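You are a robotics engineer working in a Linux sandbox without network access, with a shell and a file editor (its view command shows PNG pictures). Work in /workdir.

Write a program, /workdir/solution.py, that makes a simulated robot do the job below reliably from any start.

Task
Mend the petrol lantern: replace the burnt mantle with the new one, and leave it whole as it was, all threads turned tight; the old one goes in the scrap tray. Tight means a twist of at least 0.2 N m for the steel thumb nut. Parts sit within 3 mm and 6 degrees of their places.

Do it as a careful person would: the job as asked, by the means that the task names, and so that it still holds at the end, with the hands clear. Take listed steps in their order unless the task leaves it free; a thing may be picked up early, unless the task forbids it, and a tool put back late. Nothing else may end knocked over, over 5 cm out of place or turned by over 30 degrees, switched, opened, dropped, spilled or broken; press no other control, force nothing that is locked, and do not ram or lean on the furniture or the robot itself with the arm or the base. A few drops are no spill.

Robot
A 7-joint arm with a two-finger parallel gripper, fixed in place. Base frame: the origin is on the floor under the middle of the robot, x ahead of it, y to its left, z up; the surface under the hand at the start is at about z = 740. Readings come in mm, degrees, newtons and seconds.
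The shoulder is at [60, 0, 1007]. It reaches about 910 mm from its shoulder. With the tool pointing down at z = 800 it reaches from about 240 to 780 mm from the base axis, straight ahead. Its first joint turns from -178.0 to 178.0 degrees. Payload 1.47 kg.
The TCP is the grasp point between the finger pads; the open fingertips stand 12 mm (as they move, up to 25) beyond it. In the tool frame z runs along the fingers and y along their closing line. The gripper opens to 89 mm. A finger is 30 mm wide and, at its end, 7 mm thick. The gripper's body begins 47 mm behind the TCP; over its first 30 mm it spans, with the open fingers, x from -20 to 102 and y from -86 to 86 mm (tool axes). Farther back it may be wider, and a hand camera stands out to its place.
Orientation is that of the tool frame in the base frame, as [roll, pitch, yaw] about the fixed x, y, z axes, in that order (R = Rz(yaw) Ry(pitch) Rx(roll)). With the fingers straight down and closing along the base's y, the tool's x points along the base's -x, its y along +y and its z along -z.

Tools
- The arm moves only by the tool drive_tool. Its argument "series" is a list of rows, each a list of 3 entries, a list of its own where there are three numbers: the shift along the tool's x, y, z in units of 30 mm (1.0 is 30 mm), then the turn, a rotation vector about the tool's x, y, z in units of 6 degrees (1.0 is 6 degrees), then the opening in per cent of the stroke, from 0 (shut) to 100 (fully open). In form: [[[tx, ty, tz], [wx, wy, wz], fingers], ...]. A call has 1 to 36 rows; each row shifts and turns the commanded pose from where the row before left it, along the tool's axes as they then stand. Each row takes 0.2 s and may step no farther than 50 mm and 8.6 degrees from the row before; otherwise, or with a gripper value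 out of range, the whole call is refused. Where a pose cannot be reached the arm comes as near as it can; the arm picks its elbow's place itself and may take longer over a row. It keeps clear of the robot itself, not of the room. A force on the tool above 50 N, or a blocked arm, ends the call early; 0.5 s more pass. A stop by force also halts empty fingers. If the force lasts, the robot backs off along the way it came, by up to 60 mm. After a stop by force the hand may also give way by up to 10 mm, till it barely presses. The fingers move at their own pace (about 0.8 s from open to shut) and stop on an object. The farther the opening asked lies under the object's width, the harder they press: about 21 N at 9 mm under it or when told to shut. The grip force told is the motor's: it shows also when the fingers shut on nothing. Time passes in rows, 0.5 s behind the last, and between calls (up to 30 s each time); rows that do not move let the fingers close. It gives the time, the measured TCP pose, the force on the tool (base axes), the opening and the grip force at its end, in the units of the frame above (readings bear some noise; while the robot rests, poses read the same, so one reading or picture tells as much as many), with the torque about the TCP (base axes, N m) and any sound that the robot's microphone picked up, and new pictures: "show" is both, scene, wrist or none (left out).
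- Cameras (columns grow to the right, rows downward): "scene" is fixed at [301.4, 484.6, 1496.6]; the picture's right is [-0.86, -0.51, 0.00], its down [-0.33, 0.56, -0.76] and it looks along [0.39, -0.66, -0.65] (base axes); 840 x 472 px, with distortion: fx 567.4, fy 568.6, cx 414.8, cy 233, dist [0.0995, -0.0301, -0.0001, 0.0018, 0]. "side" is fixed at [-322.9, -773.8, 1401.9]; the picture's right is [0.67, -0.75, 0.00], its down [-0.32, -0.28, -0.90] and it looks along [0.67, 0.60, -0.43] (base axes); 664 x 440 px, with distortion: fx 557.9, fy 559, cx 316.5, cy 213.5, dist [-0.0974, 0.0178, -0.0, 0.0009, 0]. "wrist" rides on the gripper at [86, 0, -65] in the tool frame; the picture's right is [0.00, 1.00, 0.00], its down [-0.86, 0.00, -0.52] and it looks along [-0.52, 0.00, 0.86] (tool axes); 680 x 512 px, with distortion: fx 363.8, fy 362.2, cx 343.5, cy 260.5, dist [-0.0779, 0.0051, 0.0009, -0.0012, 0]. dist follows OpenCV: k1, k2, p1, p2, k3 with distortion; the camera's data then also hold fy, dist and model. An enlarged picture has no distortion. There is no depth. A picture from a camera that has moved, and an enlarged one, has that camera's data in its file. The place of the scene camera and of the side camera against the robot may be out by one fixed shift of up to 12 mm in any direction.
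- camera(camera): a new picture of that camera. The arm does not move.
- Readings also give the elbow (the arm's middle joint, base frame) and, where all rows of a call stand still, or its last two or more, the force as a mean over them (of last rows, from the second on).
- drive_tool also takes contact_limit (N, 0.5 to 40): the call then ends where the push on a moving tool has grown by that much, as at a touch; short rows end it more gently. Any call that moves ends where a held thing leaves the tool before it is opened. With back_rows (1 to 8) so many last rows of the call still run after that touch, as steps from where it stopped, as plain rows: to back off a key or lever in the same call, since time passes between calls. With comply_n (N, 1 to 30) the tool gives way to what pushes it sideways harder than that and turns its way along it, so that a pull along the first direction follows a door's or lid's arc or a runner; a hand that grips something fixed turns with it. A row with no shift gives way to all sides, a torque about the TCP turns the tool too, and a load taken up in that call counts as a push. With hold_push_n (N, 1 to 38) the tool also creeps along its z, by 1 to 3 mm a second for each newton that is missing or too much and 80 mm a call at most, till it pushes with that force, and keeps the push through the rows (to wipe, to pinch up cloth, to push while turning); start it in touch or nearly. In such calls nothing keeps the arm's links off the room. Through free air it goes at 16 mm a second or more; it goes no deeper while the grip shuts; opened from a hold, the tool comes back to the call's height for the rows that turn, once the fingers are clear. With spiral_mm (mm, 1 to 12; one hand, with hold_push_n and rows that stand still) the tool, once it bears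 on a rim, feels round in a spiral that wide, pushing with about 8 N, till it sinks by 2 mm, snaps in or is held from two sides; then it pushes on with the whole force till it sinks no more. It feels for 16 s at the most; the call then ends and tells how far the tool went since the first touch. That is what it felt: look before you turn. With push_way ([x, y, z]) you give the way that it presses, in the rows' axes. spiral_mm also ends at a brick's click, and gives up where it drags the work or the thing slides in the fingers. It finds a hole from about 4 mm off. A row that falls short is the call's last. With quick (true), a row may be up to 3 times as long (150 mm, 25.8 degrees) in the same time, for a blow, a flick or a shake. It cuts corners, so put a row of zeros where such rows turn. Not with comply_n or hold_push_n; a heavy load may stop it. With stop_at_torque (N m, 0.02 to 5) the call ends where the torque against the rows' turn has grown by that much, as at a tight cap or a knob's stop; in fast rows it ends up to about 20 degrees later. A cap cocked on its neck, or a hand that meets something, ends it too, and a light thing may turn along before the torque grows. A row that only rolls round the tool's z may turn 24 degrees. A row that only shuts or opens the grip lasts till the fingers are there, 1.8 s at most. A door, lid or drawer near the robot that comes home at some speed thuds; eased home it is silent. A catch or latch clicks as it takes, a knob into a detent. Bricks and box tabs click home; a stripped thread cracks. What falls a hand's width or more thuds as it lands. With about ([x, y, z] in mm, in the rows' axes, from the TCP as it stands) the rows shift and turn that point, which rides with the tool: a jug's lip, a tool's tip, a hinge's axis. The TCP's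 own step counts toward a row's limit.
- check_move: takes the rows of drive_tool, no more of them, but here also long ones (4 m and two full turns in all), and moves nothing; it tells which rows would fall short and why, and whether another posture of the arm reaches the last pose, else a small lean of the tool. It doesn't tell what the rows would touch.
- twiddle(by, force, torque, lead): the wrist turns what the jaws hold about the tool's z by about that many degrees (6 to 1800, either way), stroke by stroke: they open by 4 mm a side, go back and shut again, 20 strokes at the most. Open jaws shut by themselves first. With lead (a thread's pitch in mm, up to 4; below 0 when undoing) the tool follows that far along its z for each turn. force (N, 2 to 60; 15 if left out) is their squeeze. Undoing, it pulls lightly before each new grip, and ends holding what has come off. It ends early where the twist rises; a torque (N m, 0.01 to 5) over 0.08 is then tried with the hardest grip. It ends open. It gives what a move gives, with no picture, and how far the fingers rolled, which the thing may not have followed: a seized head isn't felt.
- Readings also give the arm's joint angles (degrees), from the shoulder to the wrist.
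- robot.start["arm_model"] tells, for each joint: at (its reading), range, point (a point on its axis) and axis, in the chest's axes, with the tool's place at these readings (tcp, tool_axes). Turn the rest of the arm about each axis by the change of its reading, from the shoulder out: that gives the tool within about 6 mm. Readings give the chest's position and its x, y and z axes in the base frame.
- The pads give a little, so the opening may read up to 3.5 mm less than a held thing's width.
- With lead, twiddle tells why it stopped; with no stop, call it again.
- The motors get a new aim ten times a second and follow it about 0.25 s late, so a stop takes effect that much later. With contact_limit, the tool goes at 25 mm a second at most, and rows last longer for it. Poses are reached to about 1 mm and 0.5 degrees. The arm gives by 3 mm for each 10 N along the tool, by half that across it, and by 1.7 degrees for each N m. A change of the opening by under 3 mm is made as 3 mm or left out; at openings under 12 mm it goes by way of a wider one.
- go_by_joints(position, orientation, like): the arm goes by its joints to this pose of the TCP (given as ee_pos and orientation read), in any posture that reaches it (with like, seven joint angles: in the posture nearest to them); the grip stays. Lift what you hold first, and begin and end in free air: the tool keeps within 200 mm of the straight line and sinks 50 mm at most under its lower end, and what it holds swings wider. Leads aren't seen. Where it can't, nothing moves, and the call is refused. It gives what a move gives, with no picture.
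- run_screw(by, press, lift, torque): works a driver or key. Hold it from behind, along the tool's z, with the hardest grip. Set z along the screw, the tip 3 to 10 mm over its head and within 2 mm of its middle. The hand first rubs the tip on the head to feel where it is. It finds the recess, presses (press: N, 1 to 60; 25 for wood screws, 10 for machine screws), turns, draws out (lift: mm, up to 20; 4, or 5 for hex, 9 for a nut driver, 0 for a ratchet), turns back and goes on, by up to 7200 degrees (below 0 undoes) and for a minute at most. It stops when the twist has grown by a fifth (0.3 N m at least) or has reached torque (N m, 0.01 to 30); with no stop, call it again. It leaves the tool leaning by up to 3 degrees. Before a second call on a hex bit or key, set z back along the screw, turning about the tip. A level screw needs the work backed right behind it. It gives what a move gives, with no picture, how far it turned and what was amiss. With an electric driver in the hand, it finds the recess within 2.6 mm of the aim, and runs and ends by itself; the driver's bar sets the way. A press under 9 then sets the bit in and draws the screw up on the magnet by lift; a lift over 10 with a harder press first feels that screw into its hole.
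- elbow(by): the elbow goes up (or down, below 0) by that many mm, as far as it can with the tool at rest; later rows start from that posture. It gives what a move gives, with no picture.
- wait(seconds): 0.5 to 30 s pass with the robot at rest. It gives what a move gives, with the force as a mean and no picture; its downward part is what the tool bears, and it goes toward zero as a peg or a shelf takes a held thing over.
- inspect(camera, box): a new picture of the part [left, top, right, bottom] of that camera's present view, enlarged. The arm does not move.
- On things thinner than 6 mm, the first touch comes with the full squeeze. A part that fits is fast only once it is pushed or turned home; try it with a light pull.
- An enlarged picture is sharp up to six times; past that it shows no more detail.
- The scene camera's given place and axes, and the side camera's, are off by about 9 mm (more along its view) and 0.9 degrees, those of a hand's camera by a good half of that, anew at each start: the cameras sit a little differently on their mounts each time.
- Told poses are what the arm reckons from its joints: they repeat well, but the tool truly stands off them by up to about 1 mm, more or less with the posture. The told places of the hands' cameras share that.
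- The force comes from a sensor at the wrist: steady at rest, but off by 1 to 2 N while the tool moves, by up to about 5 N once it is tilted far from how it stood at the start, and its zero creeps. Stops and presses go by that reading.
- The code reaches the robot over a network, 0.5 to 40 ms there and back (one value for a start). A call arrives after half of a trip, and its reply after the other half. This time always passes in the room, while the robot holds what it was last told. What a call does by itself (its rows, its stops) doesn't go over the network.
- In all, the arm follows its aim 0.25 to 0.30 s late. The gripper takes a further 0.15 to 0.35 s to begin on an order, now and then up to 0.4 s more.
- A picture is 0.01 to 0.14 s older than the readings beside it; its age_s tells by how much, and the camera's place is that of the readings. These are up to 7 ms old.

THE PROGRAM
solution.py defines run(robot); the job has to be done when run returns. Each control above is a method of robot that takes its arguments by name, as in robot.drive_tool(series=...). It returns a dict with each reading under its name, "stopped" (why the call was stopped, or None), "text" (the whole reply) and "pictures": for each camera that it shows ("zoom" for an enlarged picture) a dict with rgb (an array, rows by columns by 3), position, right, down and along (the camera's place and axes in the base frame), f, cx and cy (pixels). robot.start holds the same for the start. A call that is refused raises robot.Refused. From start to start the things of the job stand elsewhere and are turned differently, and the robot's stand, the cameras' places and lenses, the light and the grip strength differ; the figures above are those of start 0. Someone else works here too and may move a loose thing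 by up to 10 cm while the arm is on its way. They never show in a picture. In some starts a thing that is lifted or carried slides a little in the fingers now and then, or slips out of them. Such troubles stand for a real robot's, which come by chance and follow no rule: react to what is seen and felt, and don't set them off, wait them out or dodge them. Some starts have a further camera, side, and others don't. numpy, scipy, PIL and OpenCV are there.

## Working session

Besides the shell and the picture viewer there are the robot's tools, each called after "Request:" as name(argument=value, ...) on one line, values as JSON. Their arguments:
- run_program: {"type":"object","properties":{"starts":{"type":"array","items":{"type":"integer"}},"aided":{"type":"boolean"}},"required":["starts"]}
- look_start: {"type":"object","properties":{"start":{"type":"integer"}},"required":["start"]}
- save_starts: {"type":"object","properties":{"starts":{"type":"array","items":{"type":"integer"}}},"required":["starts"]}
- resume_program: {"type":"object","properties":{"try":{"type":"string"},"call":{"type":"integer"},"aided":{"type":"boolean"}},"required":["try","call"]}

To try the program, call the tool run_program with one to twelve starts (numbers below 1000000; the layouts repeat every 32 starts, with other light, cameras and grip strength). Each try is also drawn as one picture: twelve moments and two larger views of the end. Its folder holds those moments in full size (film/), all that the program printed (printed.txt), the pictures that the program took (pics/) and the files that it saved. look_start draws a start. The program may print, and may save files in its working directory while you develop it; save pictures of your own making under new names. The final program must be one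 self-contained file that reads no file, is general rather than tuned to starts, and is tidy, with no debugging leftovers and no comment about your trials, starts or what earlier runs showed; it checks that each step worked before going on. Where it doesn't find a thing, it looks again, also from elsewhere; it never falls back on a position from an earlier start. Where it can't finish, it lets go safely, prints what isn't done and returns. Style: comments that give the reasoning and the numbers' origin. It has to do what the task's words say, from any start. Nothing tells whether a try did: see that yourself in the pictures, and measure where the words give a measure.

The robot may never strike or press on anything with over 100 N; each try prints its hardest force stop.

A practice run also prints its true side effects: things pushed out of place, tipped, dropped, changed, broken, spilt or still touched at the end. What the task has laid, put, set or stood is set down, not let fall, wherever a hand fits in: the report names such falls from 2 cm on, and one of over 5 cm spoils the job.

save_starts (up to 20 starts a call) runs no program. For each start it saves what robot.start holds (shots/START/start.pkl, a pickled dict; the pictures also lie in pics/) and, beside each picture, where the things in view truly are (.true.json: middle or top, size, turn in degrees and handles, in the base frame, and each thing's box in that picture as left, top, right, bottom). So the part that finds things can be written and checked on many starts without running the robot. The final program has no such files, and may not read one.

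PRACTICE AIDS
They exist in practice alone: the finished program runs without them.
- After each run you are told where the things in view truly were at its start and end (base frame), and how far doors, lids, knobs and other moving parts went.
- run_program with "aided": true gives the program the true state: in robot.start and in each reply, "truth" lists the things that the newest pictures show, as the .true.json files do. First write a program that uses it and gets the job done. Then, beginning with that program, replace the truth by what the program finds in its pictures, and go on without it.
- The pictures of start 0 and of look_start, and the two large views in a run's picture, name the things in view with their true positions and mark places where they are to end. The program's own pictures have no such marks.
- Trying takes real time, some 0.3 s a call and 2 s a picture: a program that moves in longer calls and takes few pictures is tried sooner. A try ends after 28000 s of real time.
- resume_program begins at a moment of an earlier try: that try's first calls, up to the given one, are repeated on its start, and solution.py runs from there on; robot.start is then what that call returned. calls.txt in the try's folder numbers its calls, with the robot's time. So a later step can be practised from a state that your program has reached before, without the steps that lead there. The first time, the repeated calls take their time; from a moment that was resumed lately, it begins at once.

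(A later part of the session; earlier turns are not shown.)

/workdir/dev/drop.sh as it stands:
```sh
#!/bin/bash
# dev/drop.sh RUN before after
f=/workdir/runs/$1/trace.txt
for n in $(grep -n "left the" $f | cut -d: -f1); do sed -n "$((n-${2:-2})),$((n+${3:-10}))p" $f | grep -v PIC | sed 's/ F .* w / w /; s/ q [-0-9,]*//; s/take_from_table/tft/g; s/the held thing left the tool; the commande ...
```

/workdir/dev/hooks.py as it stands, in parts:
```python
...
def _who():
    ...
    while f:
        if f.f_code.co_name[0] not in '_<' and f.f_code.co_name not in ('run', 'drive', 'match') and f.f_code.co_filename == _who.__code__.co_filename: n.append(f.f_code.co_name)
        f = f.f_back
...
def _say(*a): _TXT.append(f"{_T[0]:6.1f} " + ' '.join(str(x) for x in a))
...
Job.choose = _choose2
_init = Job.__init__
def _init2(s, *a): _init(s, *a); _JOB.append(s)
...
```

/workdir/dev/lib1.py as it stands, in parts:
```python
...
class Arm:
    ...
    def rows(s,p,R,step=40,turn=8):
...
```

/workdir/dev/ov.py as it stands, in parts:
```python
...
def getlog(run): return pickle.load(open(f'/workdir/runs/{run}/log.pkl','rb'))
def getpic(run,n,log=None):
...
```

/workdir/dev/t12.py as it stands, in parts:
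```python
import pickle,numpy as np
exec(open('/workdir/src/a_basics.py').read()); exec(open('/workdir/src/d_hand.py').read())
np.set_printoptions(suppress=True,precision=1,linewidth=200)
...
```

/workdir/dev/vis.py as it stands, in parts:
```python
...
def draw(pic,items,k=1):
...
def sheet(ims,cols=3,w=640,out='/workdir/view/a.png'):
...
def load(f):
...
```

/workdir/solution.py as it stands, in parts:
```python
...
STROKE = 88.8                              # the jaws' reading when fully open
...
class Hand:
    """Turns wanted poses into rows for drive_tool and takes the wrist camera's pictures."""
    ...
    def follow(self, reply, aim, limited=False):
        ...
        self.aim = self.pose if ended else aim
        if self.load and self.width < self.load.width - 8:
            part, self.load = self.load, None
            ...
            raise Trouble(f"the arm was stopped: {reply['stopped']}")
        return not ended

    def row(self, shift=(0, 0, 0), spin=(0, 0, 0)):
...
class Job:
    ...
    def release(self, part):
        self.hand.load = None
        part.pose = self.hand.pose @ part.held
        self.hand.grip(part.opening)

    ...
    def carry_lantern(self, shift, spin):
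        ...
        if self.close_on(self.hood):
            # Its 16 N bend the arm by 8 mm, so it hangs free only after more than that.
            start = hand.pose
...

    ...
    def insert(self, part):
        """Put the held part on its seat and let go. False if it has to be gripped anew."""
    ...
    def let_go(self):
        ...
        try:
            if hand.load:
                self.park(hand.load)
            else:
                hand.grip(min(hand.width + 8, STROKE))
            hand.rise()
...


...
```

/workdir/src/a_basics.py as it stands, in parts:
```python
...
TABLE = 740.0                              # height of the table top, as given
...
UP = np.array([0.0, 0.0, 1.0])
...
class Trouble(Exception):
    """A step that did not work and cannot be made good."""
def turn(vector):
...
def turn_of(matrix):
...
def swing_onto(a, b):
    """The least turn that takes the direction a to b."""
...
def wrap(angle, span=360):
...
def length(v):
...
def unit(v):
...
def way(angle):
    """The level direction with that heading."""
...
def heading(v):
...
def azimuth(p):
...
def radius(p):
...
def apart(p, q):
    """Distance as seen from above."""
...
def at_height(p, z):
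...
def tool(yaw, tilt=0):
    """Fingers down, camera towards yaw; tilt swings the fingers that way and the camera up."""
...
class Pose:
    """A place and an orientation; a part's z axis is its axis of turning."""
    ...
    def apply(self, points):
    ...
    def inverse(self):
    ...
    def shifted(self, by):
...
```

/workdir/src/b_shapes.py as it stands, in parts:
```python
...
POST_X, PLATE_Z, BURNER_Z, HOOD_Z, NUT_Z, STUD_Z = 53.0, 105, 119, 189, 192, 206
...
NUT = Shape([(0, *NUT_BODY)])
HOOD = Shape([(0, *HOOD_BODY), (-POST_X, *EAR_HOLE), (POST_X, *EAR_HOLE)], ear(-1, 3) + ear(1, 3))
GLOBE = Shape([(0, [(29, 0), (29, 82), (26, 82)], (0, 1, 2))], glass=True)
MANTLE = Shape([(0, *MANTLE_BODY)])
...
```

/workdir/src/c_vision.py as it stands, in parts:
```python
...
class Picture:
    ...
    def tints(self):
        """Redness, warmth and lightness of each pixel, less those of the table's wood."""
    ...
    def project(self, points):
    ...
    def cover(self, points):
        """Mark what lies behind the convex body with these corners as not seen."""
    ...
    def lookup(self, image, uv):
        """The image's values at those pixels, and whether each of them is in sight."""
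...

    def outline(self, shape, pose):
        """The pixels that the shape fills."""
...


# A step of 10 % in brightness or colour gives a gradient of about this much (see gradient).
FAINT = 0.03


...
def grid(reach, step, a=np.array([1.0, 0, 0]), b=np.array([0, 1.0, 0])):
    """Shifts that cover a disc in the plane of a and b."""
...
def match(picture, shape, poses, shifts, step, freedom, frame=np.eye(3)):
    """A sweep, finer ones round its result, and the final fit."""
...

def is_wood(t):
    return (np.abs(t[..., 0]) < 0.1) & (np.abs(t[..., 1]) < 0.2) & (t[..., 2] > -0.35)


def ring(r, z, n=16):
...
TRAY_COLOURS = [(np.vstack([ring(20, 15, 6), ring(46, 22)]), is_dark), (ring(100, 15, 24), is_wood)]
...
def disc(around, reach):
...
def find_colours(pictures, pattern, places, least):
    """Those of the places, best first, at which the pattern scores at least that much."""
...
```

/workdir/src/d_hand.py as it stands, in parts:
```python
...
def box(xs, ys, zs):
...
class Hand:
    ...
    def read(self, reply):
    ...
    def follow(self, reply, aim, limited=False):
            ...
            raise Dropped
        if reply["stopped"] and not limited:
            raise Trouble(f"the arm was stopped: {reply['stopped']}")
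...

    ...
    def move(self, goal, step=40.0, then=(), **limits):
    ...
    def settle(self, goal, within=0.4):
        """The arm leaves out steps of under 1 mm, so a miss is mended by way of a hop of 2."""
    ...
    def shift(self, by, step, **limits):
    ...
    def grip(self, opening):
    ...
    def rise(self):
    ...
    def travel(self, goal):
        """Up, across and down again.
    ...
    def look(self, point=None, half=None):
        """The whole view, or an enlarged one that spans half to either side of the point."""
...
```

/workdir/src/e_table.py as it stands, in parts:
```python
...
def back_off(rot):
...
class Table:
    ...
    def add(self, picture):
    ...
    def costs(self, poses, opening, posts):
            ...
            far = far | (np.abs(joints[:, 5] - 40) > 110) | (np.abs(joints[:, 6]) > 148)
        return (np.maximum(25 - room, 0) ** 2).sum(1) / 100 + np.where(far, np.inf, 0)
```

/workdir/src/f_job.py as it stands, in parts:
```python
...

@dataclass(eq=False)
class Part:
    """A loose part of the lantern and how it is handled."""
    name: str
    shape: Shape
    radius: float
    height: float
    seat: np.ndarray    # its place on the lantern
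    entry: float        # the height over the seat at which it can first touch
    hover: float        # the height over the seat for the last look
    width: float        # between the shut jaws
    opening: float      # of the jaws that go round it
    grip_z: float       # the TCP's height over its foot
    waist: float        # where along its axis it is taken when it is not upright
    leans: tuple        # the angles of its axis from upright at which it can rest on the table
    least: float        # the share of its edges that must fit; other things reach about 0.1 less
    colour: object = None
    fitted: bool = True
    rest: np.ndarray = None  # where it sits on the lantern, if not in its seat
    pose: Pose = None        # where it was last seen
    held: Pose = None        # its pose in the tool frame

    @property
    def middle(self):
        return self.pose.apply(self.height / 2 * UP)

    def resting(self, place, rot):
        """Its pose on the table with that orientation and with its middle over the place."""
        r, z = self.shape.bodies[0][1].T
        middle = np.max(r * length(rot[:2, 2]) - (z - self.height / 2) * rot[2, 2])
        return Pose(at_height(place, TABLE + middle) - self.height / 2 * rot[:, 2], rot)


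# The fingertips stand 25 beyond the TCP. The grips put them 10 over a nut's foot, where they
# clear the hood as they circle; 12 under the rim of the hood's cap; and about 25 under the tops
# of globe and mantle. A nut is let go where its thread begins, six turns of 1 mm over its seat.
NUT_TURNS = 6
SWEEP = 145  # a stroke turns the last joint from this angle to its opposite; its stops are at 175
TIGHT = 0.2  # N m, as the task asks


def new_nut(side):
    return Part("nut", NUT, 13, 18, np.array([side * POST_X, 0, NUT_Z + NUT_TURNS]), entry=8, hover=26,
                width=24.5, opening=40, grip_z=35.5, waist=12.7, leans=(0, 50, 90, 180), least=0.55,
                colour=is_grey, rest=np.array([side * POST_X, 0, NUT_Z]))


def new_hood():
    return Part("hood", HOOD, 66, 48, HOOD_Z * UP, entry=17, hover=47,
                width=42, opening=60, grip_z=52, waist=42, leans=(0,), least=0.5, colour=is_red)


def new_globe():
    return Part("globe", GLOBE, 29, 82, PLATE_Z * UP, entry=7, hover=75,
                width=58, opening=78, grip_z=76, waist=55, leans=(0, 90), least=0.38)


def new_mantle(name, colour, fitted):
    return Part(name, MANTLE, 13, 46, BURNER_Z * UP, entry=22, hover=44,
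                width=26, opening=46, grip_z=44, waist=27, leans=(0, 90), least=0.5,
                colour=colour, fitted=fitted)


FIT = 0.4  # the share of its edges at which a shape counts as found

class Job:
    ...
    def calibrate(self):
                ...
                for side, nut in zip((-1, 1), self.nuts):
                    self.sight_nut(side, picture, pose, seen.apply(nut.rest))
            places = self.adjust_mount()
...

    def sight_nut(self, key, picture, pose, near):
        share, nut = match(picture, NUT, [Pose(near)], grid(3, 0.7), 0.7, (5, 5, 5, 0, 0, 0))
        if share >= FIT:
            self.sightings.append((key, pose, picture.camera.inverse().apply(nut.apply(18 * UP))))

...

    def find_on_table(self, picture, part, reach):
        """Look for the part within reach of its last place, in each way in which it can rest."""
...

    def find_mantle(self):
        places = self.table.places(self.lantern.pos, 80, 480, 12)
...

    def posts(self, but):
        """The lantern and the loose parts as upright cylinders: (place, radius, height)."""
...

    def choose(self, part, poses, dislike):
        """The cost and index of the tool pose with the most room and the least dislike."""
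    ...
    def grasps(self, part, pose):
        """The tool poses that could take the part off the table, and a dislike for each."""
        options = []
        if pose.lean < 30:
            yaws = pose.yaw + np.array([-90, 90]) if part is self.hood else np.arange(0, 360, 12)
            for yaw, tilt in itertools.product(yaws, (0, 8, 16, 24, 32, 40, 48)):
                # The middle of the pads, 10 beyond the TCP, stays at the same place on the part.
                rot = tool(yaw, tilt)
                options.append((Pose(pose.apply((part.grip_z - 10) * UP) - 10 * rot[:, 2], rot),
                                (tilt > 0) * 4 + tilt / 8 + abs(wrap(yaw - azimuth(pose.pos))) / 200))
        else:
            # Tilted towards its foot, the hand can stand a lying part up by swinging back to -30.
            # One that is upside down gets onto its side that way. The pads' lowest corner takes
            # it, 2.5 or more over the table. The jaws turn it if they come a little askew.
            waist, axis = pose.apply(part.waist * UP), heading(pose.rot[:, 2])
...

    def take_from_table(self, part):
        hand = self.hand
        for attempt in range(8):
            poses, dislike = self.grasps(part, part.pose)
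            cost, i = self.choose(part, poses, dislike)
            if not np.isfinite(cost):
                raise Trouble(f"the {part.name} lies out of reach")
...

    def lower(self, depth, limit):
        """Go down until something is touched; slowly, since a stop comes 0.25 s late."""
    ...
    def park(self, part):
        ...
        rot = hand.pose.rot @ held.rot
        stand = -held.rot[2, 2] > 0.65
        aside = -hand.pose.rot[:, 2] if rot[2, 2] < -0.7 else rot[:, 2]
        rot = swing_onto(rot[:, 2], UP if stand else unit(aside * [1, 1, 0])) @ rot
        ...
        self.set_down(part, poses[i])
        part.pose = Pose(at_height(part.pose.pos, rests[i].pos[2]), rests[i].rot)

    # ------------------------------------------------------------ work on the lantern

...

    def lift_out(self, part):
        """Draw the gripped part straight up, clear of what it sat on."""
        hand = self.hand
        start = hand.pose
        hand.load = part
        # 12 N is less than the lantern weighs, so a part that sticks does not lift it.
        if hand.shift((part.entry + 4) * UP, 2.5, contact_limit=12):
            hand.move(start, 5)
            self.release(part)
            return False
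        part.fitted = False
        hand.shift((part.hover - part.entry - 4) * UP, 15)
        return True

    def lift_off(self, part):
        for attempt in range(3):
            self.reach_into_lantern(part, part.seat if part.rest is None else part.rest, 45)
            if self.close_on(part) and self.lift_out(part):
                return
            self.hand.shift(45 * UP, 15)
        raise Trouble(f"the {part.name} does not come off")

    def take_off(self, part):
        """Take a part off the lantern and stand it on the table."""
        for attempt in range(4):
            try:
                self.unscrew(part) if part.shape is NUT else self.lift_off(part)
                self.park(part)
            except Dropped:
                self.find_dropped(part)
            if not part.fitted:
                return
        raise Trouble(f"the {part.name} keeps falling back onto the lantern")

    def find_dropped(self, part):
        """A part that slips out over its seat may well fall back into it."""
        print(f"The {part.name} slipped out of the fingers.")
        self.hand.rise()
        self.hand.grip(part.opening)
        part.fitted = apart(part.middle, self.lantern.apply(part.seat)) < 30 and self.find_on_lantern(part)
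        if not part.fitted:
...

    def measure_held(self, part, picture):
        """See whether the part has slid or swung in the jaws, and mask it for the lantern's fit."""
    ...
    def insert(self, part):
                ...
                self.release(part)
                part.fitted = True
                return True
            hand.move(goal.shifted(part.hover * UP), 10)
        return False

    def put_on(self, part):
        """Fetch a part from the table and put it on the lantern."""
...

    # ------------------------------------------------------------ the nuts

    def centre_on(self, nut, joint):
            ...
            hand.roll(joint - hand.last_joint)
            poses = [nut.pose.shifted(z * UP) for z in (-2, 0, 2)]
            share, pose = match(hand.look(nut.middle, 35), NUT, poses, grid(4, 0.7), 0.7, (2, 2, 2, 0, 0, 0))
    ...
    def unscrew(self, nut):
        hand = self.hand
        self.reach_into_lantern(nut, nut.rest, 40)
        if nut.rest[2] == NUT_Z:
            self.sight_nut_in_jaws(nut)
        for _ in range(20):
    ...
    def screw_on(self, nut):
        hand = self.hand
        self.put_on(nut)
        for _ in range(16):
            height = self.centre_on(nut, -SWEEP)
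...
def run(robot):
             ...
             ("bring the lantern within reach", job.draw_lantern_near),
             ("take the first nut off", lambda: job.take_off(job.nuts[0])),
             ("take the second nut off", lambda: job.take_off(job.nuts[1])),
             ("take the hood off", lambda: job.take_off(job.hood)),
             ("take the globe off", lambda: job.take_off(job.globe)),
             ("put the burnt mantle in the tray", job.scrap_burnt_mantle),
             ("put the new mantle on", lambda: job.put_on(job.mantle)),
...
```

View /workdir/view/a.png

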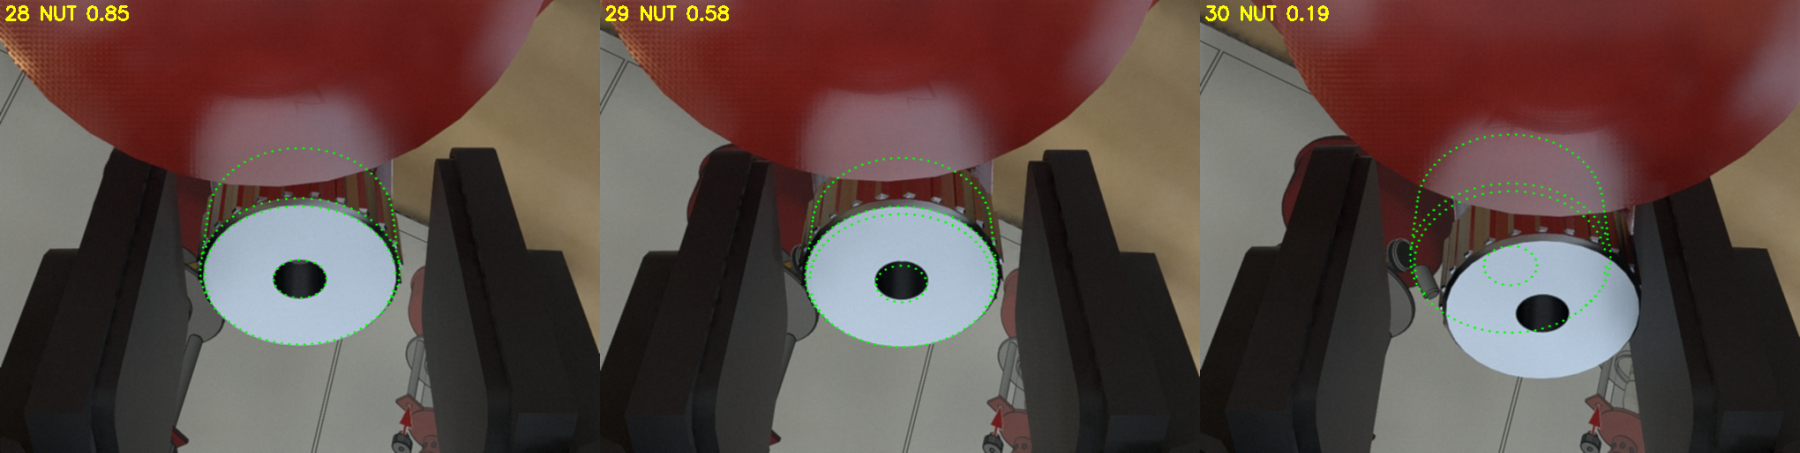

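```bash
cd /workdir && cp -r src dev/src_021 && python3 - <<'EOF'
import re
def sub(path, old, new, n=1):
    s=open(path).read()
    assert s.count(old)>=1, (path, old[:60])
    open(path,'w').write(s.replace(old,new,n))
def between(path, a, b, new):
    s=open(path).read(); i=s.index(a); j=s.index(b,i)
    open(path,'w').write(s[:i]+new+s[j:])

V='src/c_vision.py'
between(V,'    def outline(self','\n\n# A step of 10', '''    def contrast(self, shape, pose):
        """The share of other colours than wood inside the shape's outline, less that just outside."""
        outside = np.ones_like(self.covered)
        pieces = [middle + np.vstack([ring(*a), ring(*b)]) for middle, profile, _ in shape.bodies
                  for a, b in zip(profile, profile[1:])]
        for piece in pieces + list(shape.lines.reshape(-1, 6, 3)):  # an ear is drawn by three lines
            cv2.fillConvexPoly(outside, cv2.convexHull(self.project(pose.apply(piece)).astype(np.int32)), 0)
        beyond = cv2.distanceTransform(outside, cv2.DIST_L2, 3) / self.scale(pose.pos)
        other = length(self.tints()[..., :2] * [2, 1]) > 0.1  # the faint glass still has 0.15
        inner, outer = (other[where & (self.covered == 0)] for where in (beyond == 0, abs(beyond - 4) < 3))
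        return max(inner.mean() - outer.mean(), 0) if len(inner) and len(outer) else 0
''')
sub(V,'''def is_wood(t):''','''def is_glass(t):
    return t[..., 1] < -0.08


def is_wood(t):''')

H='src/d_hand.py'
sub(H,'''        if reply["stopped"] and not limited:''','''        if reply["stopped"] and not limited and "left the tool" not in reply["stopped"]:''')

T='src/e_table.py'
sub(T,'''        return (np.maximum(25 - room, 0) ** 2).sum(1) / 100 + np.where(far, np.inf, 0)''',
'''        ill = np.maximum(25 - room, 0) ** 2 / 100 + 2 * np.maximum(-room, 0)
        return ill.sum(1) + np.where(far, np.inf, 0)''')

J='src/f_job.py'
between(J,'@dataclass(eq=False)','# The fingertips stand','''@dataclass(eq=False)
class Part:
    """A loose part of the lantern and how it is handled."""
    name: str
    shape: Shape
    colour: object
    radius: float
    height: float
    seat: np.ndarray    # its place on the lantern
    entry: float        # the height over the seat at which it can first touch
    hover: float        # the height over the seat for the last look
    width: float        # between the shut jaws
    opening: float      # of the jaws that go round it
    grip_z: float       # the TCP's height over its foot
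    waist: float        # where along its axis it is taken when it is not upright
    leans: tuple        # the angles of its axis from upright at which it can rest on the table
    least: float        # the share of its edges that fits even in a poor view
    fitted: bool = True
    perched: bool = False  # fallen onto the lantern, where it may rest in any pose
    pose: Pose = None      # where it was last seen
    held: Pose = None      # its pose in the tool frame
    failures: tuple = ()   # its poses and the grasps that have failed since it was last held

    @property
    def middle(self):
        return self.middle_at(self.pose)

    def middle_at(self, pose):
        return pose.apply(self.height / 2 * UP)

    def about(self, middle, rot):
        return Pose(middle - self.height / 2 * rot[:, 2], rot)

    def resting(self, place, rot):
        """Its pose on the table with that orientation and with its middle over the place."""
        r, z = self.shape.bodies[0][1].T
        middle = np.max(r * length(rot[:2, 2]) - (z - self.height / 2) * rot[2, 2])
        return self.about(at_height(place, TABLE + middle), rot)


''')
between(J,'def new_nut(side):','FIT = 0.4','''def new_nut(side):
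    return Part("nut", NUT, is_grey, 13, 18, np.array([side * POST_X, 0, NUT_Z + NUT_TURNS]), entry=8,
                hover=26, width=24.5, opening=40, grip_z=35.5, waist=12.7, leans=(0, 50, 90, 180), least=0.55)


def new_hood():
    return Part("hood", HOOD, is_red, 66, 48, HOOD_Z * UP, entry=17,
                hover=47, width=42, opening=60, grip_z=52, waist=42, leans=(0, 117), least=0.5)


def new_globe():
    return Part("globe", GLOBE, is_glass, 29, 82, PLATE_Z * UP, entry=7,
                hover=75, width=58, opening=78, grip_z=76, waist=55, leans=(0, 90), least=0.38)


def new_mantle(name, colour, fitted):
    return Part(name, MANTLE, colour, 13, 46, BURNER_Z * UP, entry=22,
                hover=44, width=26, opening=46, grip_z=44, waist=27, leans=(0, 90), least=0.5, fitted=fitted)


''')
sub(J,'seen.apply(nut.rest))','seen.apply(at_height(nut.seat, NUT_Z)))')

between(J,'    def find_on_table(self','    def find_mantle(self','''    def fit_on_table(self, picture, part, last, reach):
        """The best score and pose within reach of the last, in any way in which the part can rest."""
        middle, scale = part.middle_at(last), picture.scale(last.pos)
        coloured = part.colour(picture.tints()).astype(np.uint8)
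        coloured = cv2.dilate(coloured, np.ones((int(part.radius * scale) | 1,) * 2))
        taken = [(self.lantern.pos, 60)] + [(p.middle, min(p.radius, 29) + 5) for p in self.loose(part)]
        best = 0, last
        for lean in sorted(part.leans, key=lambda lean: abs(lean - last.lean)):
            yaws = range(0, 360, 12) if lean % 180 else range(-90, 90, 6) if part is self.hood else [0]
            poses = [part.resting(middle, turn((last.yaw + a) * UP) @ turn([lean, 0, 0])) for a in yaws]
            step = max(1.0, 2.5 / scale, min(part.radius, 29) / 12 if lean else 0)
            shifts = grid(reach, step)
            middles = part.middle_at(poses[0]) + shifts
            hit, seen = picture.lookup(coloured, picture.project(middles))
            keep = seen & (hit > 0) & np.all([apart(middles, place) > r for place, r in taken], 0)
            if keep.any() and best[0] < part.least + 0.5:
                freedom = (3, 3, 0.3, *[0.9 * bool(lean % 90)] * 2, 5 * (len(poses) > 1))
                share, pose = match(picture, part.shape, poses, shifts[keep], step, freedom)
                score = share + 0.4 * picture.contrast(part.shape, pose)
                if score > best[0] + 0.08:  # another way of resting has to fit clearly better
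                    best = score, pose
        return best

    def fit_perched(self, picture, part, poses, reach):
        """The best score and pose near these, free in all directions."""
        frame, step = picture.camera.rot, min(part.radius, 29) / 12
        shifts = grid(reach, step, frame[:, 0], frame[:, 1])
        share, pose = match(picture, part.shape, poses, shifts, step, (4, 4, 6, 6, 6, 6), frame)
        return share + 0.2, pose  # in place of the contrast, which the lantern's colours spoil

    def sight(self, part, reach):
        """Look for the part within reach of its last pose. False if it is not seen."""
        picture = self.hand.look(part.middle, part.radius + reach + 22)
        score, pose = (self.fit_perched(picture, part, [part.pose], reach) if part.perched
                       else self.fit_on_table(picture, part, part.pose, reach))
        if score >= part.least:
            part.pose = pose
        return score >= part.least

    def finds_on_lantern(self, part):
        """For each lean the best fit from above, scored together with a view from aside."""
        seat = self.lantern @ Pose(part.seat)
        above = self.look_down_on(part.middle_at(seat), 110)
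        self.hand.travel(Pose(at_height(seat.pos, TABLE + 300), self.tool_at_lantern(part)))
        aside = self.hand.look(part.middle_at(seat), 100)
        spins = range(-24, 25, 8) if part is self.hood else [0]
        for lean in range(0, 46 if part is self.hood else 91, 15):
            rots = [turn(lean * way(a)) @ turn(spin * UP) @ seat.rot for spin in spins
                    for a in np.arange(0, 360, 360 / (1 + int(24 * np.sin(np.radians(lean)))))]
            poses = [part.about(part.middle_at(seat) + z * UP, rot) for z in (-10, 10) for rot in rots]
            pose = self.fit_perched(above, part, poses, 50)[1]
            scores = []
            for picture, reach in ((aside, 15), (above, 4)):
                score, pose = self.fit_perched(picture, part, [pose], reach)
                scores.append(score)
            yield np.mean(scores), pose, True

    def finds_on_table(self, part, places):
        """What looks like the part from over these places, scored in an enlarged picture."""
        for place in places:
            if 250 < radius(place) < 950:
                picture = self.look_down_on(place, 170)
                self.table.add(picture)
                picture.cover(self.lantern.apply(np.vstack([ring(74, 0), ring(74, 70), ring(62, 112)])))
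                for _ in range(3):
                    score, pose = self.fit_on_table(picture, part, Pose(place), 170)
                    if score < part.least:
                        break
                    enlarged = self.hand.look(part.middle_at(pose), part.radius + 45)
                    yield *self.fit_on_table(enlarged, part, pose, 10), False
                    picture.cover(part.middle_at(pose) + ring(15, 0))

    def seek(self, part, places=()):
        """Look down on these places, else on the part's last one, then in ever wider circles,
        until a find is beyond doubt. If none is, the best is taken."""
        places = list(places) or [at_height(part.middle, TABLE)]
        places += list(places[0] + ring(170, 0, 6)) + list(self.lantern.pos + ring(260, 0, 8))
        finds = self.finds_on_table(part, places)
        if apart(places[0], self.lantern.pos) < 100 and part.pose:
            finds = itertools.chain(sorted(self.finds_on_lantern(part), key=lambda f: -f[0]), finds)
        best, found = part.least + 0.1, False
        for score, pose, perched in finds:
            score -= 0.1 * sum(length(part.middle_at(p) - part.middle_at(pose)) < 15 for p, _ in part.failures)
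            if score > best:
                best, found, part.pose, part.perched = score, True, pose, perched
            if best >= part.least + 0.35:
                break
        if not found:
            raise Trouble(f"the {part.name} is not to be found")
        self.table.clear_round(part.middle, 28)
        # One that slips out over its seat may well fall back into it.
        part.fitted = length(part.pose.pos - self.lantern.apply(part.seat)) < 4 and part.pose.lean < 8

''')

between(J,'    def posts(self','    def choose(self','''    def loose(self, but):
        return [p for p in self.parts if p.pose and not p.fitted and p is not but]

    def posts(self, but):
        """The lantern and the loose parts as upright cylinders: (place, radius, height)."""
        core = [(78, 95), (60, PLATE_Z), (34, 112), (11, BURNER_Z), (6, 141)]
        core += [(13, 165)] * (self.burnt.fitted or self.mantle.fitted) + [(29, 187)] * self.globe.fitted
        core += [(42, 208), (21, 237)] * self.hood.fitted
        posts = [(self.lantern.pos, r, top) for r, top in core]
        posts += [(self.lantern.apply(nut.seat), 14 if self.hood.fitted else 6, 210) for nut in self.nuts]
        return posts + [(p.middle, max(p.radius, p.height / 2), p.height) for p in self.loose(but)]

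''')
between(J,'        options = []\n        if pose.lean < 30:','            # Tilted towards its foot','''        options = []
        if pose.lean < (60 if part.perched else 30):
            lean = swing_onto(UP, pose.rot[:, 2])
            ears = heading(lean.T @ pose.rot[:, 0])
            yaws = ears + np.array([-90, 90]) if part is self.hood else np.arange(0, 360, 12)
            for yaw, tilt in itertools.product(yaws, (0, 8, 16, 24, 32, 40, 48)):
                # The middle of the pads, 10 beyond the TCP, stays at the same place on the part.
                rot = lean @ tool(yaw, tilt)
                options.append((Pose(pose.apply((part.grip_z - 10) * UP) - 10 * rot[:, 2], rot),
                                (tilt > 0) * 4 + tilt / 8 + abs(wrap(yaw - azimuth(pose.pos))) / 200))
        if pose.lean >= 30:
''')

between(J,'    def take_from_table(self','    def lower(self','''    def go_round(self, part, grasp):
        """From the waiting place bring the open jaws round the part. False if that fails."""
        hand, away = self.hand, back_off(grasp.rot)
        # One look on the way in and one with the jaws round it, in case it has been moved.
        for reach, within in ((20, 12), (6, 4 + 3 * part.perched)):
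            before = part.pose
            if not self.sight(part, reach) or length(part.pose.rot[:, 2] - before.rot[:, 2]) > 0.2:
                return False
            moved = part.middle - part.middle_at(before)
            if length(moved) > within:
                return False
            spin = wrap(part.pose.yaw - before.yaw, 180) if part is self.hood else 0
            grasp = Pose(grasp.pos + moved, turn(spin * UP) @ grasp.rot)
            if reach == 20:
                hand.settle(grasp.shifted(away), 1)
                if hand.move(grasp, 5, contact_limit=4):
                    # With the fingertips on something next to it, the pads may still reach it.
                    return length(hand.pose.pos - grasp.pos) < 4
        hand.settle(grasp, 0.6)
        return True

    def try_grasp(self, part, grasp):
        hand, away = self.hand, back_off(grasp.rot)
        hand.rise()
        hand.grip(part.opening)
        hand.travel(grasp.shifted(away))
        if self.go_round(part, grasp) and self.close_on(part):
            self.measure_grasp(part)
            # On the lantern it may hang over the burner or a stud, and comes off along its axis.
            out = 90 * unit(UP + part.pose.rot[:, 2] * (part.pose.lean < 60)) if part.perched else away
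            if self.draw_out(part, out):
                return True
        hand.move(Pose(grasp.pos + away, hand.aim.rot), 15)
        return False

    def pick_up(self, part):
        """Take a loose part. False if it has to be sought anew."""
        poses, dislike = self.grasps(part, part.pose)
        for pose, rot in part.failures:
            if length(part.middle_at(pose) - part.middle) < 15:
                dislike += [20 * (length(turn_of(rot.T @ p.rot)) < 20) for p in poses]
        cost, i = self.choose(part, poses, dislike)
        failure = part.pose, poses[i].rot
        taken = np.isfinite(cost) and self.try_grasp(part, poses[i])
        part.failures = () if taken else (*part.failures, failure)
        return taken

    def draw_out(self, part, by):
        """Lift the gripped part. If it sticks, put it back and let go."""
        hand, start = self.hand, self.hand.pose
        hand.load = part
        # 12 N is less than the lantern weighs, so a part that sticks does not lift it.
        if hand.shift(by, 5, contact_limit=12):
            if length(hand.pose.pos - start.pos) < 0.7 * length(by):
                hand.move(start, 5)
                self.release(part)
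                return False
        part.fitted = part.perched = False
        return True

    def measure_grasp(self, part):
        """The part still rests where it was, so one picture tells how the jaws have shifted it."""
        hand, pose = self.hand, part.pose
        picture = hand.look(part.middle, part.radius + 22)
        axis, across, waist = pose.rot[:, 2], hand.pose.rot[:, 1], pose.apply(part.waist * UP)
        rot = swing_onto(axis, unit(axis - (axis @ across) * across)) @ pose.rot
        centred = Pose(waist - across * hand.pose.inverse().apply(waist)[1] - part.waist * rot[:, 2], rot)
        spin = 2 if part is self.hood or 30 < pose.lean < 135 else 0
        freedom = (2, 2, 2, 3, 3, 3) if part.perched else (1, 1, 0.2, 0, 0, spin)
        share, pose = match(picture, part.shape, [centred], grid(2.5, 0.5), 0.5, freedom)
        part.held = hand.pose.inverse() @ (pose if share >= 0.75 * FIT else centred)

''')
sub(J,'''        stand = -held.rot[2, 2] > 0.65
''','''        fingertips = held.inverse().apply(box((-15, 15), [0], [25]))
        stand = -held.rot[2, 2] > 0.45 and fingertips[:, 2].min() > 1
''')
sub(J,'''        part.pose = Pose(at_height(part.pose.pos, rests[i].pos[2]), rests[i].rot)
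''','''        part.pose = Pose(at_height(part.pose.pos, rests[i].pos[2]), rests[i].rot)
        return True
''')
between(J,'    def lift_out(self','    def measure_held(self','''    def lift_out(self, part):
        """Draw the gripped part straight up, clear of what it sat on."""
        if not self.draw_out(part, (part.entry + 4) * UP):
            return False
        self.hand.shift((part.hover - part.entry - 4) * UP, 15)
        return True

    def lift_off(self, part):
        for attempt in range(3):
            self.reach_into_lantern(part, part.seat, 45)
            if self.close_on(part) and self.lift_out(part):
                return
            self.hand.shift(45 * UP, 15)
        raise Trouble(f"the {part.name} does not come off")

    def bring(self, part, put):
        """Take the part from wherever it is and call put, which is False if the grasp does not suit."""
        for attempt in range(12):
            try:
                if part.fitted:
                    self.unscrew(part) if part.shape is NUT else self.lift_off(part)
                elif not self.pick_up(part):
                    self.seek(part)
                    continue
                if put(part):
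                    return
                self.park(part)
            except Dropped:
                print(f"The {part.name} slipped out of the fingers.")
                part.fitted = False
                self.hand.rise()
                self.hand.grip(part.opening)
                self.seek(part)
        raise Trouble(f"the {part.name} could not be brought to its place")

    def scrap(self, part):
        """Set the held part down in the middle of the tray, after a look whether that is still there."""
        hand = self.hand
        for _ in range(3):
            rot = hand.pose.rot @ part.held.rot
            rests = [part.resting(self.tray, turn(a * UP) @ rot).shifted(4 * UP) for a in range(0, 360, 15)]
            poses = [rest @ part.held.inverse() for rest in rests]
            poses = [Pose(p.pos, p.rot @ turn([0, tilt, 0])) for tilt in (0, 10, 20, 30) for p in poses]
            self.table.clear_round(self.tray, 50)
            cost, i = self.choose(part, poses, np.repeat([0, 2, 3, 4], len(rests)))
            if not np.isfinite(cost):
                return False
            hand.travel(poses[i].shifted(back_off(poses[i].rot)))
            found = find_colours([hand.look()], TRAY_COLOURS, disc(self.tray, 130), 0.3)
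            if found and apart(found[0], self.tray) < 18:
                self.set_down(part, poses[i])
                return True
            self.views = [self.look_down_on(self.tray, None, z=1100)]
            self.find_tray()
        raise Trouble("the scrap tray does not stay in sight")

''')
sub(J,'''        hand = self.hand
        hand.travel(self.goal_for(part, part.hover))
''','''        hand = self.hand
        if part.held.rot[2, 2] > -0.99:  # only a grasp from straight above fits between the posts
            return False
        hand.travel(self.goal_for(part, part.hover))
''')
sub(J,'''                part.fitted = True
                return True
''','''                part.fitted = True
                if part.shape is not NUT:
                    hand.shift(45 * UP, 15)
                return True
''')
between(J,'    def put_on(self','    # ------------------------------------------------------------ the nuts','')
between(J,'            poses = [nut.pose.shifted(z * UP) for z in (-2, 0, 2)]','            if share >= FIT:','''            # Its close rims allow false fits, so the best of three heights is taken.
            picture = hand.look(nut.middle, 35)
            share, pose = max((match(picture, NUT, [nut.pose.shifted(z * UP)], grid(4, 0.7), 0.7,
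                                     (2, 2, 2, 0, 0, 0)) for z in (-1.5, 0, 1.5)), key=lambda fit: fit[0])
''')
sub(J,'''        self.reach_into_lantern(nut, nut.rest, 40)
        if nut.rest[2] == NUT_Z:
''','''        untouched = nut.pose is None
        self.reach_into_lantern(nut, nut.seat - untouched * NUT_TURNS * UP, 40)
        if untouched:
''')
sub(J,'        self.put_on(nut)\n','        self.bring(nut, self.insert)\n')
sub(J,'lambda: job.take_off(job.nuts[0])','lambda: job.bring(job.nuts[0], job.park)')
sub(J,'lambda: job.take_off(job.nuts[1])','lambda: job.bring(job.nuts[1], job.park)')
sub(J,'lambda: job.take_off(job.hood)','lambda: job.bring(job.hood, job.park)')
sub(J,'lambda: job.take_off(job.globe)','lambda: job.bring(job.globe, job.park)')
sub(J,'job.scrap_burnt_mantle','lambda: job.bring(job.burnt, job.scrap)')
for p in ('mantle','globe','hood'): sub(J,f'job.put_on(job.{p})',f'job.bring(job.{p}, job.insert)')
EOF
grep -n "left the" runs/021_start6/trace.txt | cut -c1-260; cat dev/vis.py; dev/drop.sh 021_start6 4 6; dev/drop.sh 021_start15 3 5;  dev/drop.sh 021_start10 3 4
```

```text
256: 327.6 move<rise 4  261.3 -471.3 1081.0 / -180.0 -0.1 -38.1 F -0.1 -0.3 0.1 M 0.03 w 43.9 q -63,7,-5,90,1,83,-29 STOP 4: the held thing left the tool; the commande {'heard': 'thud'} ['heard: thud'] | globe (264, -491, 895) y175 t42 | burnt mantle (262, -47
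import sys,pickle,glob,os,time
for f in sorted(glob.glob('/workdir/src/[a-c]_*.py')): exec(open(f).read())
np.set_printoptions(suppress=True,precision=2,linewidth=200)
CT=np.c_[[0,1,0],[-.8554,0,-.518],[-.518,0,.8554]]; CT=Rotation.from_matrix(CT).as_matrix()
MOUNT=Pose([86.3,0,-65.2],CT)
def draw(pic,items,k=1):
    im=cv2.resize(pic.rgb[:,:,::-1],None,fx=k,fy=k,interpolation=cv2.INTER_CUBIC).copy()
    for shape,pose in items:
        pts,_=pic.edges(shape,pose,1.0); uv=pic.project(pose.apply(pts)); seen=pic.lookup(pic.log,uv)[1]
        for (u,v),s in zip((uv+.5)*k-.5,seen): cv2.circle(im,(int(round(u*4)),int(round(v*4))),3,(0,255,0) if s else (255,0,0),-1,cv2.LINE_AA,2)
    return im
def sheet(ims,cols=3,w=640,out='/workdir/view/a.png'):
    h=int(w*.755); L=[]
    for im in ims:
        s=min(w/im.shape[1],h/im.shape[0]); im=cv2.resize(im,None,fx=s,fy=s,interpolation=cv2.INTER_AREA); c=np.zeros((h,w,3),np.uint8); c[:min(h,im.shape[0]),:min(w,im.shape[1])]=im[:h,:w]; L.append(c)
    while len(L)%cols: L.append(0*L[0])
    cv2.imwrite(out,np.vstack([np.hstack(L[i:i+cols]) for i in range(0,len(L),cols)]))
def logs():
    return {int(f.split('start')[1].split('/')[0]):f for f in sorted(glob.glob('/workdir/runs/01[45]_start*/log.pkl'))}
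def T(log,name):
    for e in log:
        for t in e[6] or []:
            if t['name']==name: return t
import json
def load(f):
    f=f if f.startswith('/') else '/workdir/runs/'+f
    j=json.load(open(f+'.json')); j=j.get('camera_data',j)
    d={k:(np.array(v,float) if isinstance(v,list) and k in('position','right','down','along','dist') else v) for k,v in j.items()}
    d['rgb']=cv2.imread(f+'.png')[:,:,::-1].copy(); return d
def onplane(pic,uv,z):
    d=pic.camera.rot@np.r_[(np.array(uv)-pic.centre)/pic.focal,1]; return pic.camera.pos+d*(z-pic.camera.pos[2])/d[2]
def ringscan(items,r0,z0,occl=None,dr=2.5,dz=4,st=.1):
    """items: (pic,pose)"""
    rs=np.arange(r0-dr,r0+dr,st); zs=np.arange(z0-dz,z0+dz,st*2); S=np.zeros((len(zs),len(rs)))
    a=np.arange(0,360,4.)
    for pic,pose in items:
        gx,gy=pic.gradient(1.0); P0=r0*way(a)+z0*UP
        ok=np.ones(len(a),bool) if occl is None else ~occl.hides(P0+.8*UP+.8*way(a),pose.inverse().apply(pic.camera.pos))
        uv0=pic.project(pose.apply(P0)); ok&=pic.lookup(gx,uv0)[1]
        if ok.sum()<3: continue
        t=unit(pic.project(pose.apply(P0+.1*way(a+90)))-uv0)[ok]; n=t[:,::-1]*[1,-1]
        P=rs[None,:,None,None]*way(a[ok])[None,None]+zs[:,None,None,None]*UP
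        uv=pic.project(pose.apply(P)).astype('f4').reshape(-1,ok.sum(),2)
        A,B=(cv2.remap(g,uv,None,cv2.INTER_LINEAR) for g in(gx,gy))
        S+=np.sqrt(length(A*n[None,:,None,0]+B*n[None,:,None,1])).sum(1).reshape(S.shape)
    i,j=np.unravel_index(S.argmax(),S.shape); print('ring',r0,z0,'->',round(rs[j],2),round(zs[i],2),'contrast %.2f'%(S.max()/np.median(S)))
    return S
 322.6 grip<close_on 1  261.5 -471.6 921.2 / -179.9 0.1 -38.0 w 57.2   
 324.4 shift<lift_out 6 [12] 261.2 -471.2 932.0 / 180.0 0.1 -38.0 w 57.2    | globe (261, -472, 897) y177 t0
 326.2 shift<lift_out 6  261.3 -471.3 995.9 / 180.0 0.1 -38.0 w 57.2    | globe (262, -472, 961) y177 t0
 326.2 CHOOSE globe 1.9 of it dislike 1.9 [  90.1 -549.2  816.2] rel 49 tilt 0 park<take_off
 327.6 move<rise 4  261.3 -471.3 1081.0 / -180.0 -0.1 -38.1 w 43.9 STOP 4: DROP {'heard': 'thud'} ['heard: thud'] | globe (264, -491, 895) y175 t42 | burnt mantle (262, -473, 883) y176 t4
 328.8 grip<fd 1  261.2 -471.1 1081.0 / -180.0 0.0 -38.1 w 77.9   
 329.6 travel<find_on_lantern 0  262.6 -471.1 1079.9 / -180.0 0.0 -38.0 w 77.9   
 330.9 move<travel 4  262.1 -471.5 971.0 / -179.9 0.0 -38.1 w 77.9   
 330.9 FIT 37 GLOBE 0.13 [ 256.48 -465.76  844.8 ] yaw -3.0 lean 1.6 find_on_lantern<fd<take_off
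 332.5 move<rise 4  261.9 -471.6 1080.8 / -180.0 -0.1 -38.1 w 77.9   
 485.7 FIT 52 HOOD 0.84 [ 596.3  -224.24  739.96] yaw 32.8 lean 0.0 measure_grasp<tft<put_on
 487.6 shift<tft 6  596.5 -224.3 842.0 / 179.9 0.1 -57.0 w 41.5    | hood (597, -224, 814) y-147 t0
 489.1 move<rise 7  596.2 -224.3 986.4 / 179.9 0.1 -57.0 w 0.0 STOP 4: DROP {'heard': 'thud'} ['heard: thud'] | hood (591, -220, 764) y-142 t0
 490.4 move<rise 4  596.1 -224.3 1080.7 / 179.9 0.1 -57.0 w 0.0   
 492.0 grip<fd 1  596.1 -224.3 1080.4 / 179.9 0.1 -57.0 w 59.8   
 493.7 travel<look_down_on 0  596.6 -224.1 1079.8 / -179.9 -30.8 -22.7 w 59.8   
 493.7 FIT 53 HOOD 0.93 [ 590.43 -219.05  739.89] yaw 37.6 lean 0.0 fot<seek<fd
 521.4 grip<close_on 1  336.3 -367.7 775.7 / 179.9 0.0 84.1 w 24.8    | nut (336, -368, 749) y-41 t0
 521.4 FIT 58 NUT 0.91 [ 336.24 -367.51  740.12] yaw -80.2 lean 0.0 measure_grasp<tft<put_on
 523.1 shift<tft 6  336.8 -368.2 826.1 / 179.9 0.0 84.1 w 0.0 STOP 6: DROP   | nut (353, -373, 753) y-110 t90
 525.2 move<rise 8  337.0 -367.9 1080.4 / 179.9 0.0 84.1 w 0.0   
 526.5 grip<fd 1  337.0 -367.9 1080.2 / 179.9 0.0 84.1 w 40.0   
 530.0 travel<look_down_on 0  337.0 -368.3 1080.9 / 179.9 -22.0 -52.8 w 40.0   
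```

```bash
cd /workdir && cat > dev/ed.py <<'EOF'
def sub(path, old, new, n=1):
    s=open(path).read()
    assert s.count(old)>=1, (path, old[:60])
    open(path,'w').write(s.replace(old,new,n))
def between(path, a, b, new):
    s=open(path).read(); i=s.index(a); j=s.index(b,i)
    open(path,'w').write(s[:i]+new+s[j:])
A,B,V,H,T,J=['/workdir/src/'+n+'.py' for n in 'a_basics b_shapes c_vision d_hand e_table f_job'.split()]
EOF
python3 - <<'EOF'
exec(open('/workdir/dev/ed.py').read())
between(H,'        if self.load and self.width <','        return not ended','''        slipped = "left the tool" in (reply["stopped"] or "")
        if self.load and (slipped or self.width < self.load.width - 8):
            part, self.load = self.load, None
            part.pose = self.pose @ part.held
            raise Dropped
        if reply["stopped"] and not limited and not slipped:
            raise Trouble(f"the arm was stopped: {reply['stopped']}")
''')
sub(J,'if hand.shift(by, 5, contact_limit=12):','if hand.shift(by, np.clip(length(by) / 10, 2.5, 5), contact_limit=12):')
sub(J,'''        spins = range(-24, 25, 8) if part is self.hood else [0]
''','''        spins, finds = range(-24, 25, 8) if part is self.hood else [0], []
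''')
sub(J,'''            yield np.mean(scores), pose, True
''','''            finds.append((np.mean(scores), pose, True))
        yield from sorted(finds, key=lambda find: -find[0])
''')
between(J,'        finds = self.finds_on_table(part, places)','        best, found =','''        finds = [self.finds_on_table(part, places)]
        if part.pose:
            finds.insert(0 if apart(places[0], self.lantern.pos) < 100 else 1, self.finds_on_lantern(part))
''')
sub(J,'for score, pose, perched in finds:','for score, pose, perched in itertools.chain(*finds):')
between(J,'            # Its 16 N bend the arm','        hand.shift(45 * UP, 15)\n        if not self.sight_lantern','''            start, hand.load = hand.pose, self.hood
            try:
                # Its 16 N bend the arm by 8 mm, so it hangs free only after more than that.
                hand.shift(13 * UP, 2)
                hand.move(Pose(hand.pose.pos + shift, turn(spin * UP) @ start.rot), 8)
                hand.shift((start.pos[2] - hand.pose.pos[2] - 1) * UP, 2, contact_limit=25)
            except Dropped:
                print("The lantern slipped out of the fingers.")
            after = hand.pose @ start.inverse() @ before
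            self.lantern = Pose(at_height(after.pos, TABLE), turn(after.yaw * UP))
            self.release(self.hood)
''')
sub(J,'            if hand.load:\n','            if hand.load and not hand.load.fitted:\n')
sub(J,'''                hand.grip(min(hand.width + 8, STROKE))''','''                hand.load = None
                hand.grip(min(hand.width + 8, STROKE))''')

K='/workdir/dev/hooks.py'
sub(K,'_init = Job.__init__','''def _wrapfit(name):
    f = getattr(Job, name)
    def g(s, picture, part, *a):
        n = len(_TXT); t0 = _time.process_time(); score, p = f(s, picture, part, *a)
        if len(_TXT) > n + 1 or name == 'fit_perched': del _TXT[n:]
        _say('SCORE', getattr(picture, 'n', 0), part.name.replace(' ', '_'), f'{score:.2f}', np.round(part.middle_at(p), 1), f'lean {p.lean:.0f} to {heading(p.rot[:, 2]):.0f}', _who(), f'{_time.process_time() - t0:.0f}s'); return score, p
    setattr(Job, name, g)
_wrapfit('fit_on_table'); _wrapfit('fit_perched')
_seek = Job.seek
def _seek2(s, part, *a):
    _seek(s, part, *a); _say('FOUND', part.name.replace(' ', '_'), np.round(part.middle, 1), f'lean {part.pose.lean:.0f} to {heading(part.pose.rot[:, 2]):.0f} perched {part.perched} fitted {part.fitted}')
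Job.seek = _seek2
_init = Job.__init__''')
open('/workdir/dev/stress.py','w').write('''
# ---- stress test (development only): the jaws let go of some parts shortly after the lift
_P_OFF, _P_ON = 0.6, 0.3
_S = dict(rng=None, done=set(), due=None, load=None)
_drive = Hand.drive
def _drive2(s, rows, **lim):
    if _S['rng'] is None: _S['rng'] = np.random.default_rng(int(s.robot.start['pictures']['wrist']['rgb'].sum()))
    rng = _S['rng']
    if s.load is not _S['load']:
        _S['load'], _S['due'] = s.load, None
        f = _sys._getframe(1); names = []
        while f: names.append(f.f_code.co_name); put = f.f_locals.get('put') if f.f_code.co_name == 'bring' else locals().get('put'); f = f.f_back
        if s.load and put is not None and (id(s.load), put.__name__) not in _S['done']:
            _S['done'].add((id(s.load), put.__name__))
            if rng.random() < (_P_ON if put.__name__ == 'insert' else _P_OFF): _S['due'] = s.pose.pos[2] + rng.uniform(25, 170)
    if s.load and _S['due']:
        aim = s.aim
        for k, (shift, spin, _) in enumerate(rows):
            aim = aim @ Pose(30 * np.array(shift), turn(6 * np.array(spin)))
            if aim.pos[2] > min(_S['due'], 1075):
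                if _drive(s, rows[:k + 1], **lim): return True
                _S['due'] = None; part = s.load; s.load = None; s.opening = min(part.opening + 10, STROKE)
                kick = s.row(np.r_[rng.normal(0, 4, 2), -4], np.r_[rng.normal(0, 3, 2), 0])
                _drive(s, [kick, s.row(), s.row(), s.row()]); _say('SIMULATED: left the tool', part.name)
                part.pose = s.pose @ part.held; _S['load'] = None
                raise Dropped
    return _drive(s, rows, **lim)
Hand.drive = _drive2
''')
EOF
cat > dev/build.sh <<'EOF'
#!/bin/bash
cd /workdir; cat src/[a-f]_*.py > solution.py; [ "$1" = final ] || cat dev/hooks.py >> solution.py; [ "$1" = stress ] && cat dev/stress.py >> solution.py; python3 -m py_compile solution.py && wc -l solution.py; rm -rf __pycache__
EOF
sed -i "s/not in ('run', 'drive', 'match')/not in ('run', 'drive', 'match', 'g')/" dev/hooks.py
cat > dev/t14.py <<'EOF'
# offline: finds_on_lantern with logged pictures: t14.py RUN part above aside
import sys; A_=sys.argv[1:]; sys.argv=sys.argv[:1]
exec(open('/workdir/dev/ov.py').read())
for f in sorted(glob.glob('/workdir/src/[d-f]_*.py')): exec(open(f).read())
def offline(run,upto):
    log=getlog(run); j=Job.__new__(Job)
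    j.nuts, j.hood, j.globe = [new_nut(-1), new_nut(1)], new_hood(), new_globe()
    j.burnt = new_mantle("burnt mantle", is_dark, fitted=True); j.mantle = new_mantle("new mantle", is_white, fitted=False)
    j.parts=j.nuts+[j.hood,j.globe,j.burnt,j.mantle]
    e=[e for e in log if e[0]=='fit' and e[2]=='LANTERN' and e[1]<upto and e[4]>.4][-1]; j.lantern=Pose(at_height(e[5][0],TABLE),e[5][1])
    return j,log
if __name__=='__main__' and A_:
    run,name,a,b=A_[:4]; j,log=offline(run,int(a)); part=dict(nut0=j.nuts[0],nut1=j.nuts[1],hood=j.hood,globe=j.globe,burnt=j.burnt,mantle=j.mantle)[name]
    pa,pb=getpic(run,int(a),log),getpic(run,int(b),log)
    j.look_down_on=lambda *x,**k: pa
    class H_: travel=lambda *x: None; look=lambda *x: pb
    j.hand=H_(); t=time.time(); fs=list(j.finds_on_lantern(part)); print('time',round(time.time()-t))
    for s,p,_ in fs: print(f'{s:.2f}',part.middle_at(p),f'lean {p.lean:.0f} to {heading(p.rot[:,2]):.0f}')
    sheet([draw(p,[(part.shape,fs[0][1])]) for p in (pa,pb)],2,800)
EOF
python3 dev/t14.py 021_start6 globe 38 37
```

```text
time 13
0.92 [ 263.96 -490.34  892.88] lean 42 to -86
0.56 [ 261.32 -495.06  877.99] lean 36 to -83
0.55 [ 263.83 -468.44  869.02] lean 17 to -78
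0.52 [ 264.17 -491.16  895.33] lean 52 to -88
0.45 [ 265.91 -495.28  878.24] lean 72 to -85
0.42 [ 273.25 -459.    863.18] lean 6 to 76
0.40 [ 274.39 -513.18  877.17] lean 92 to -3
```

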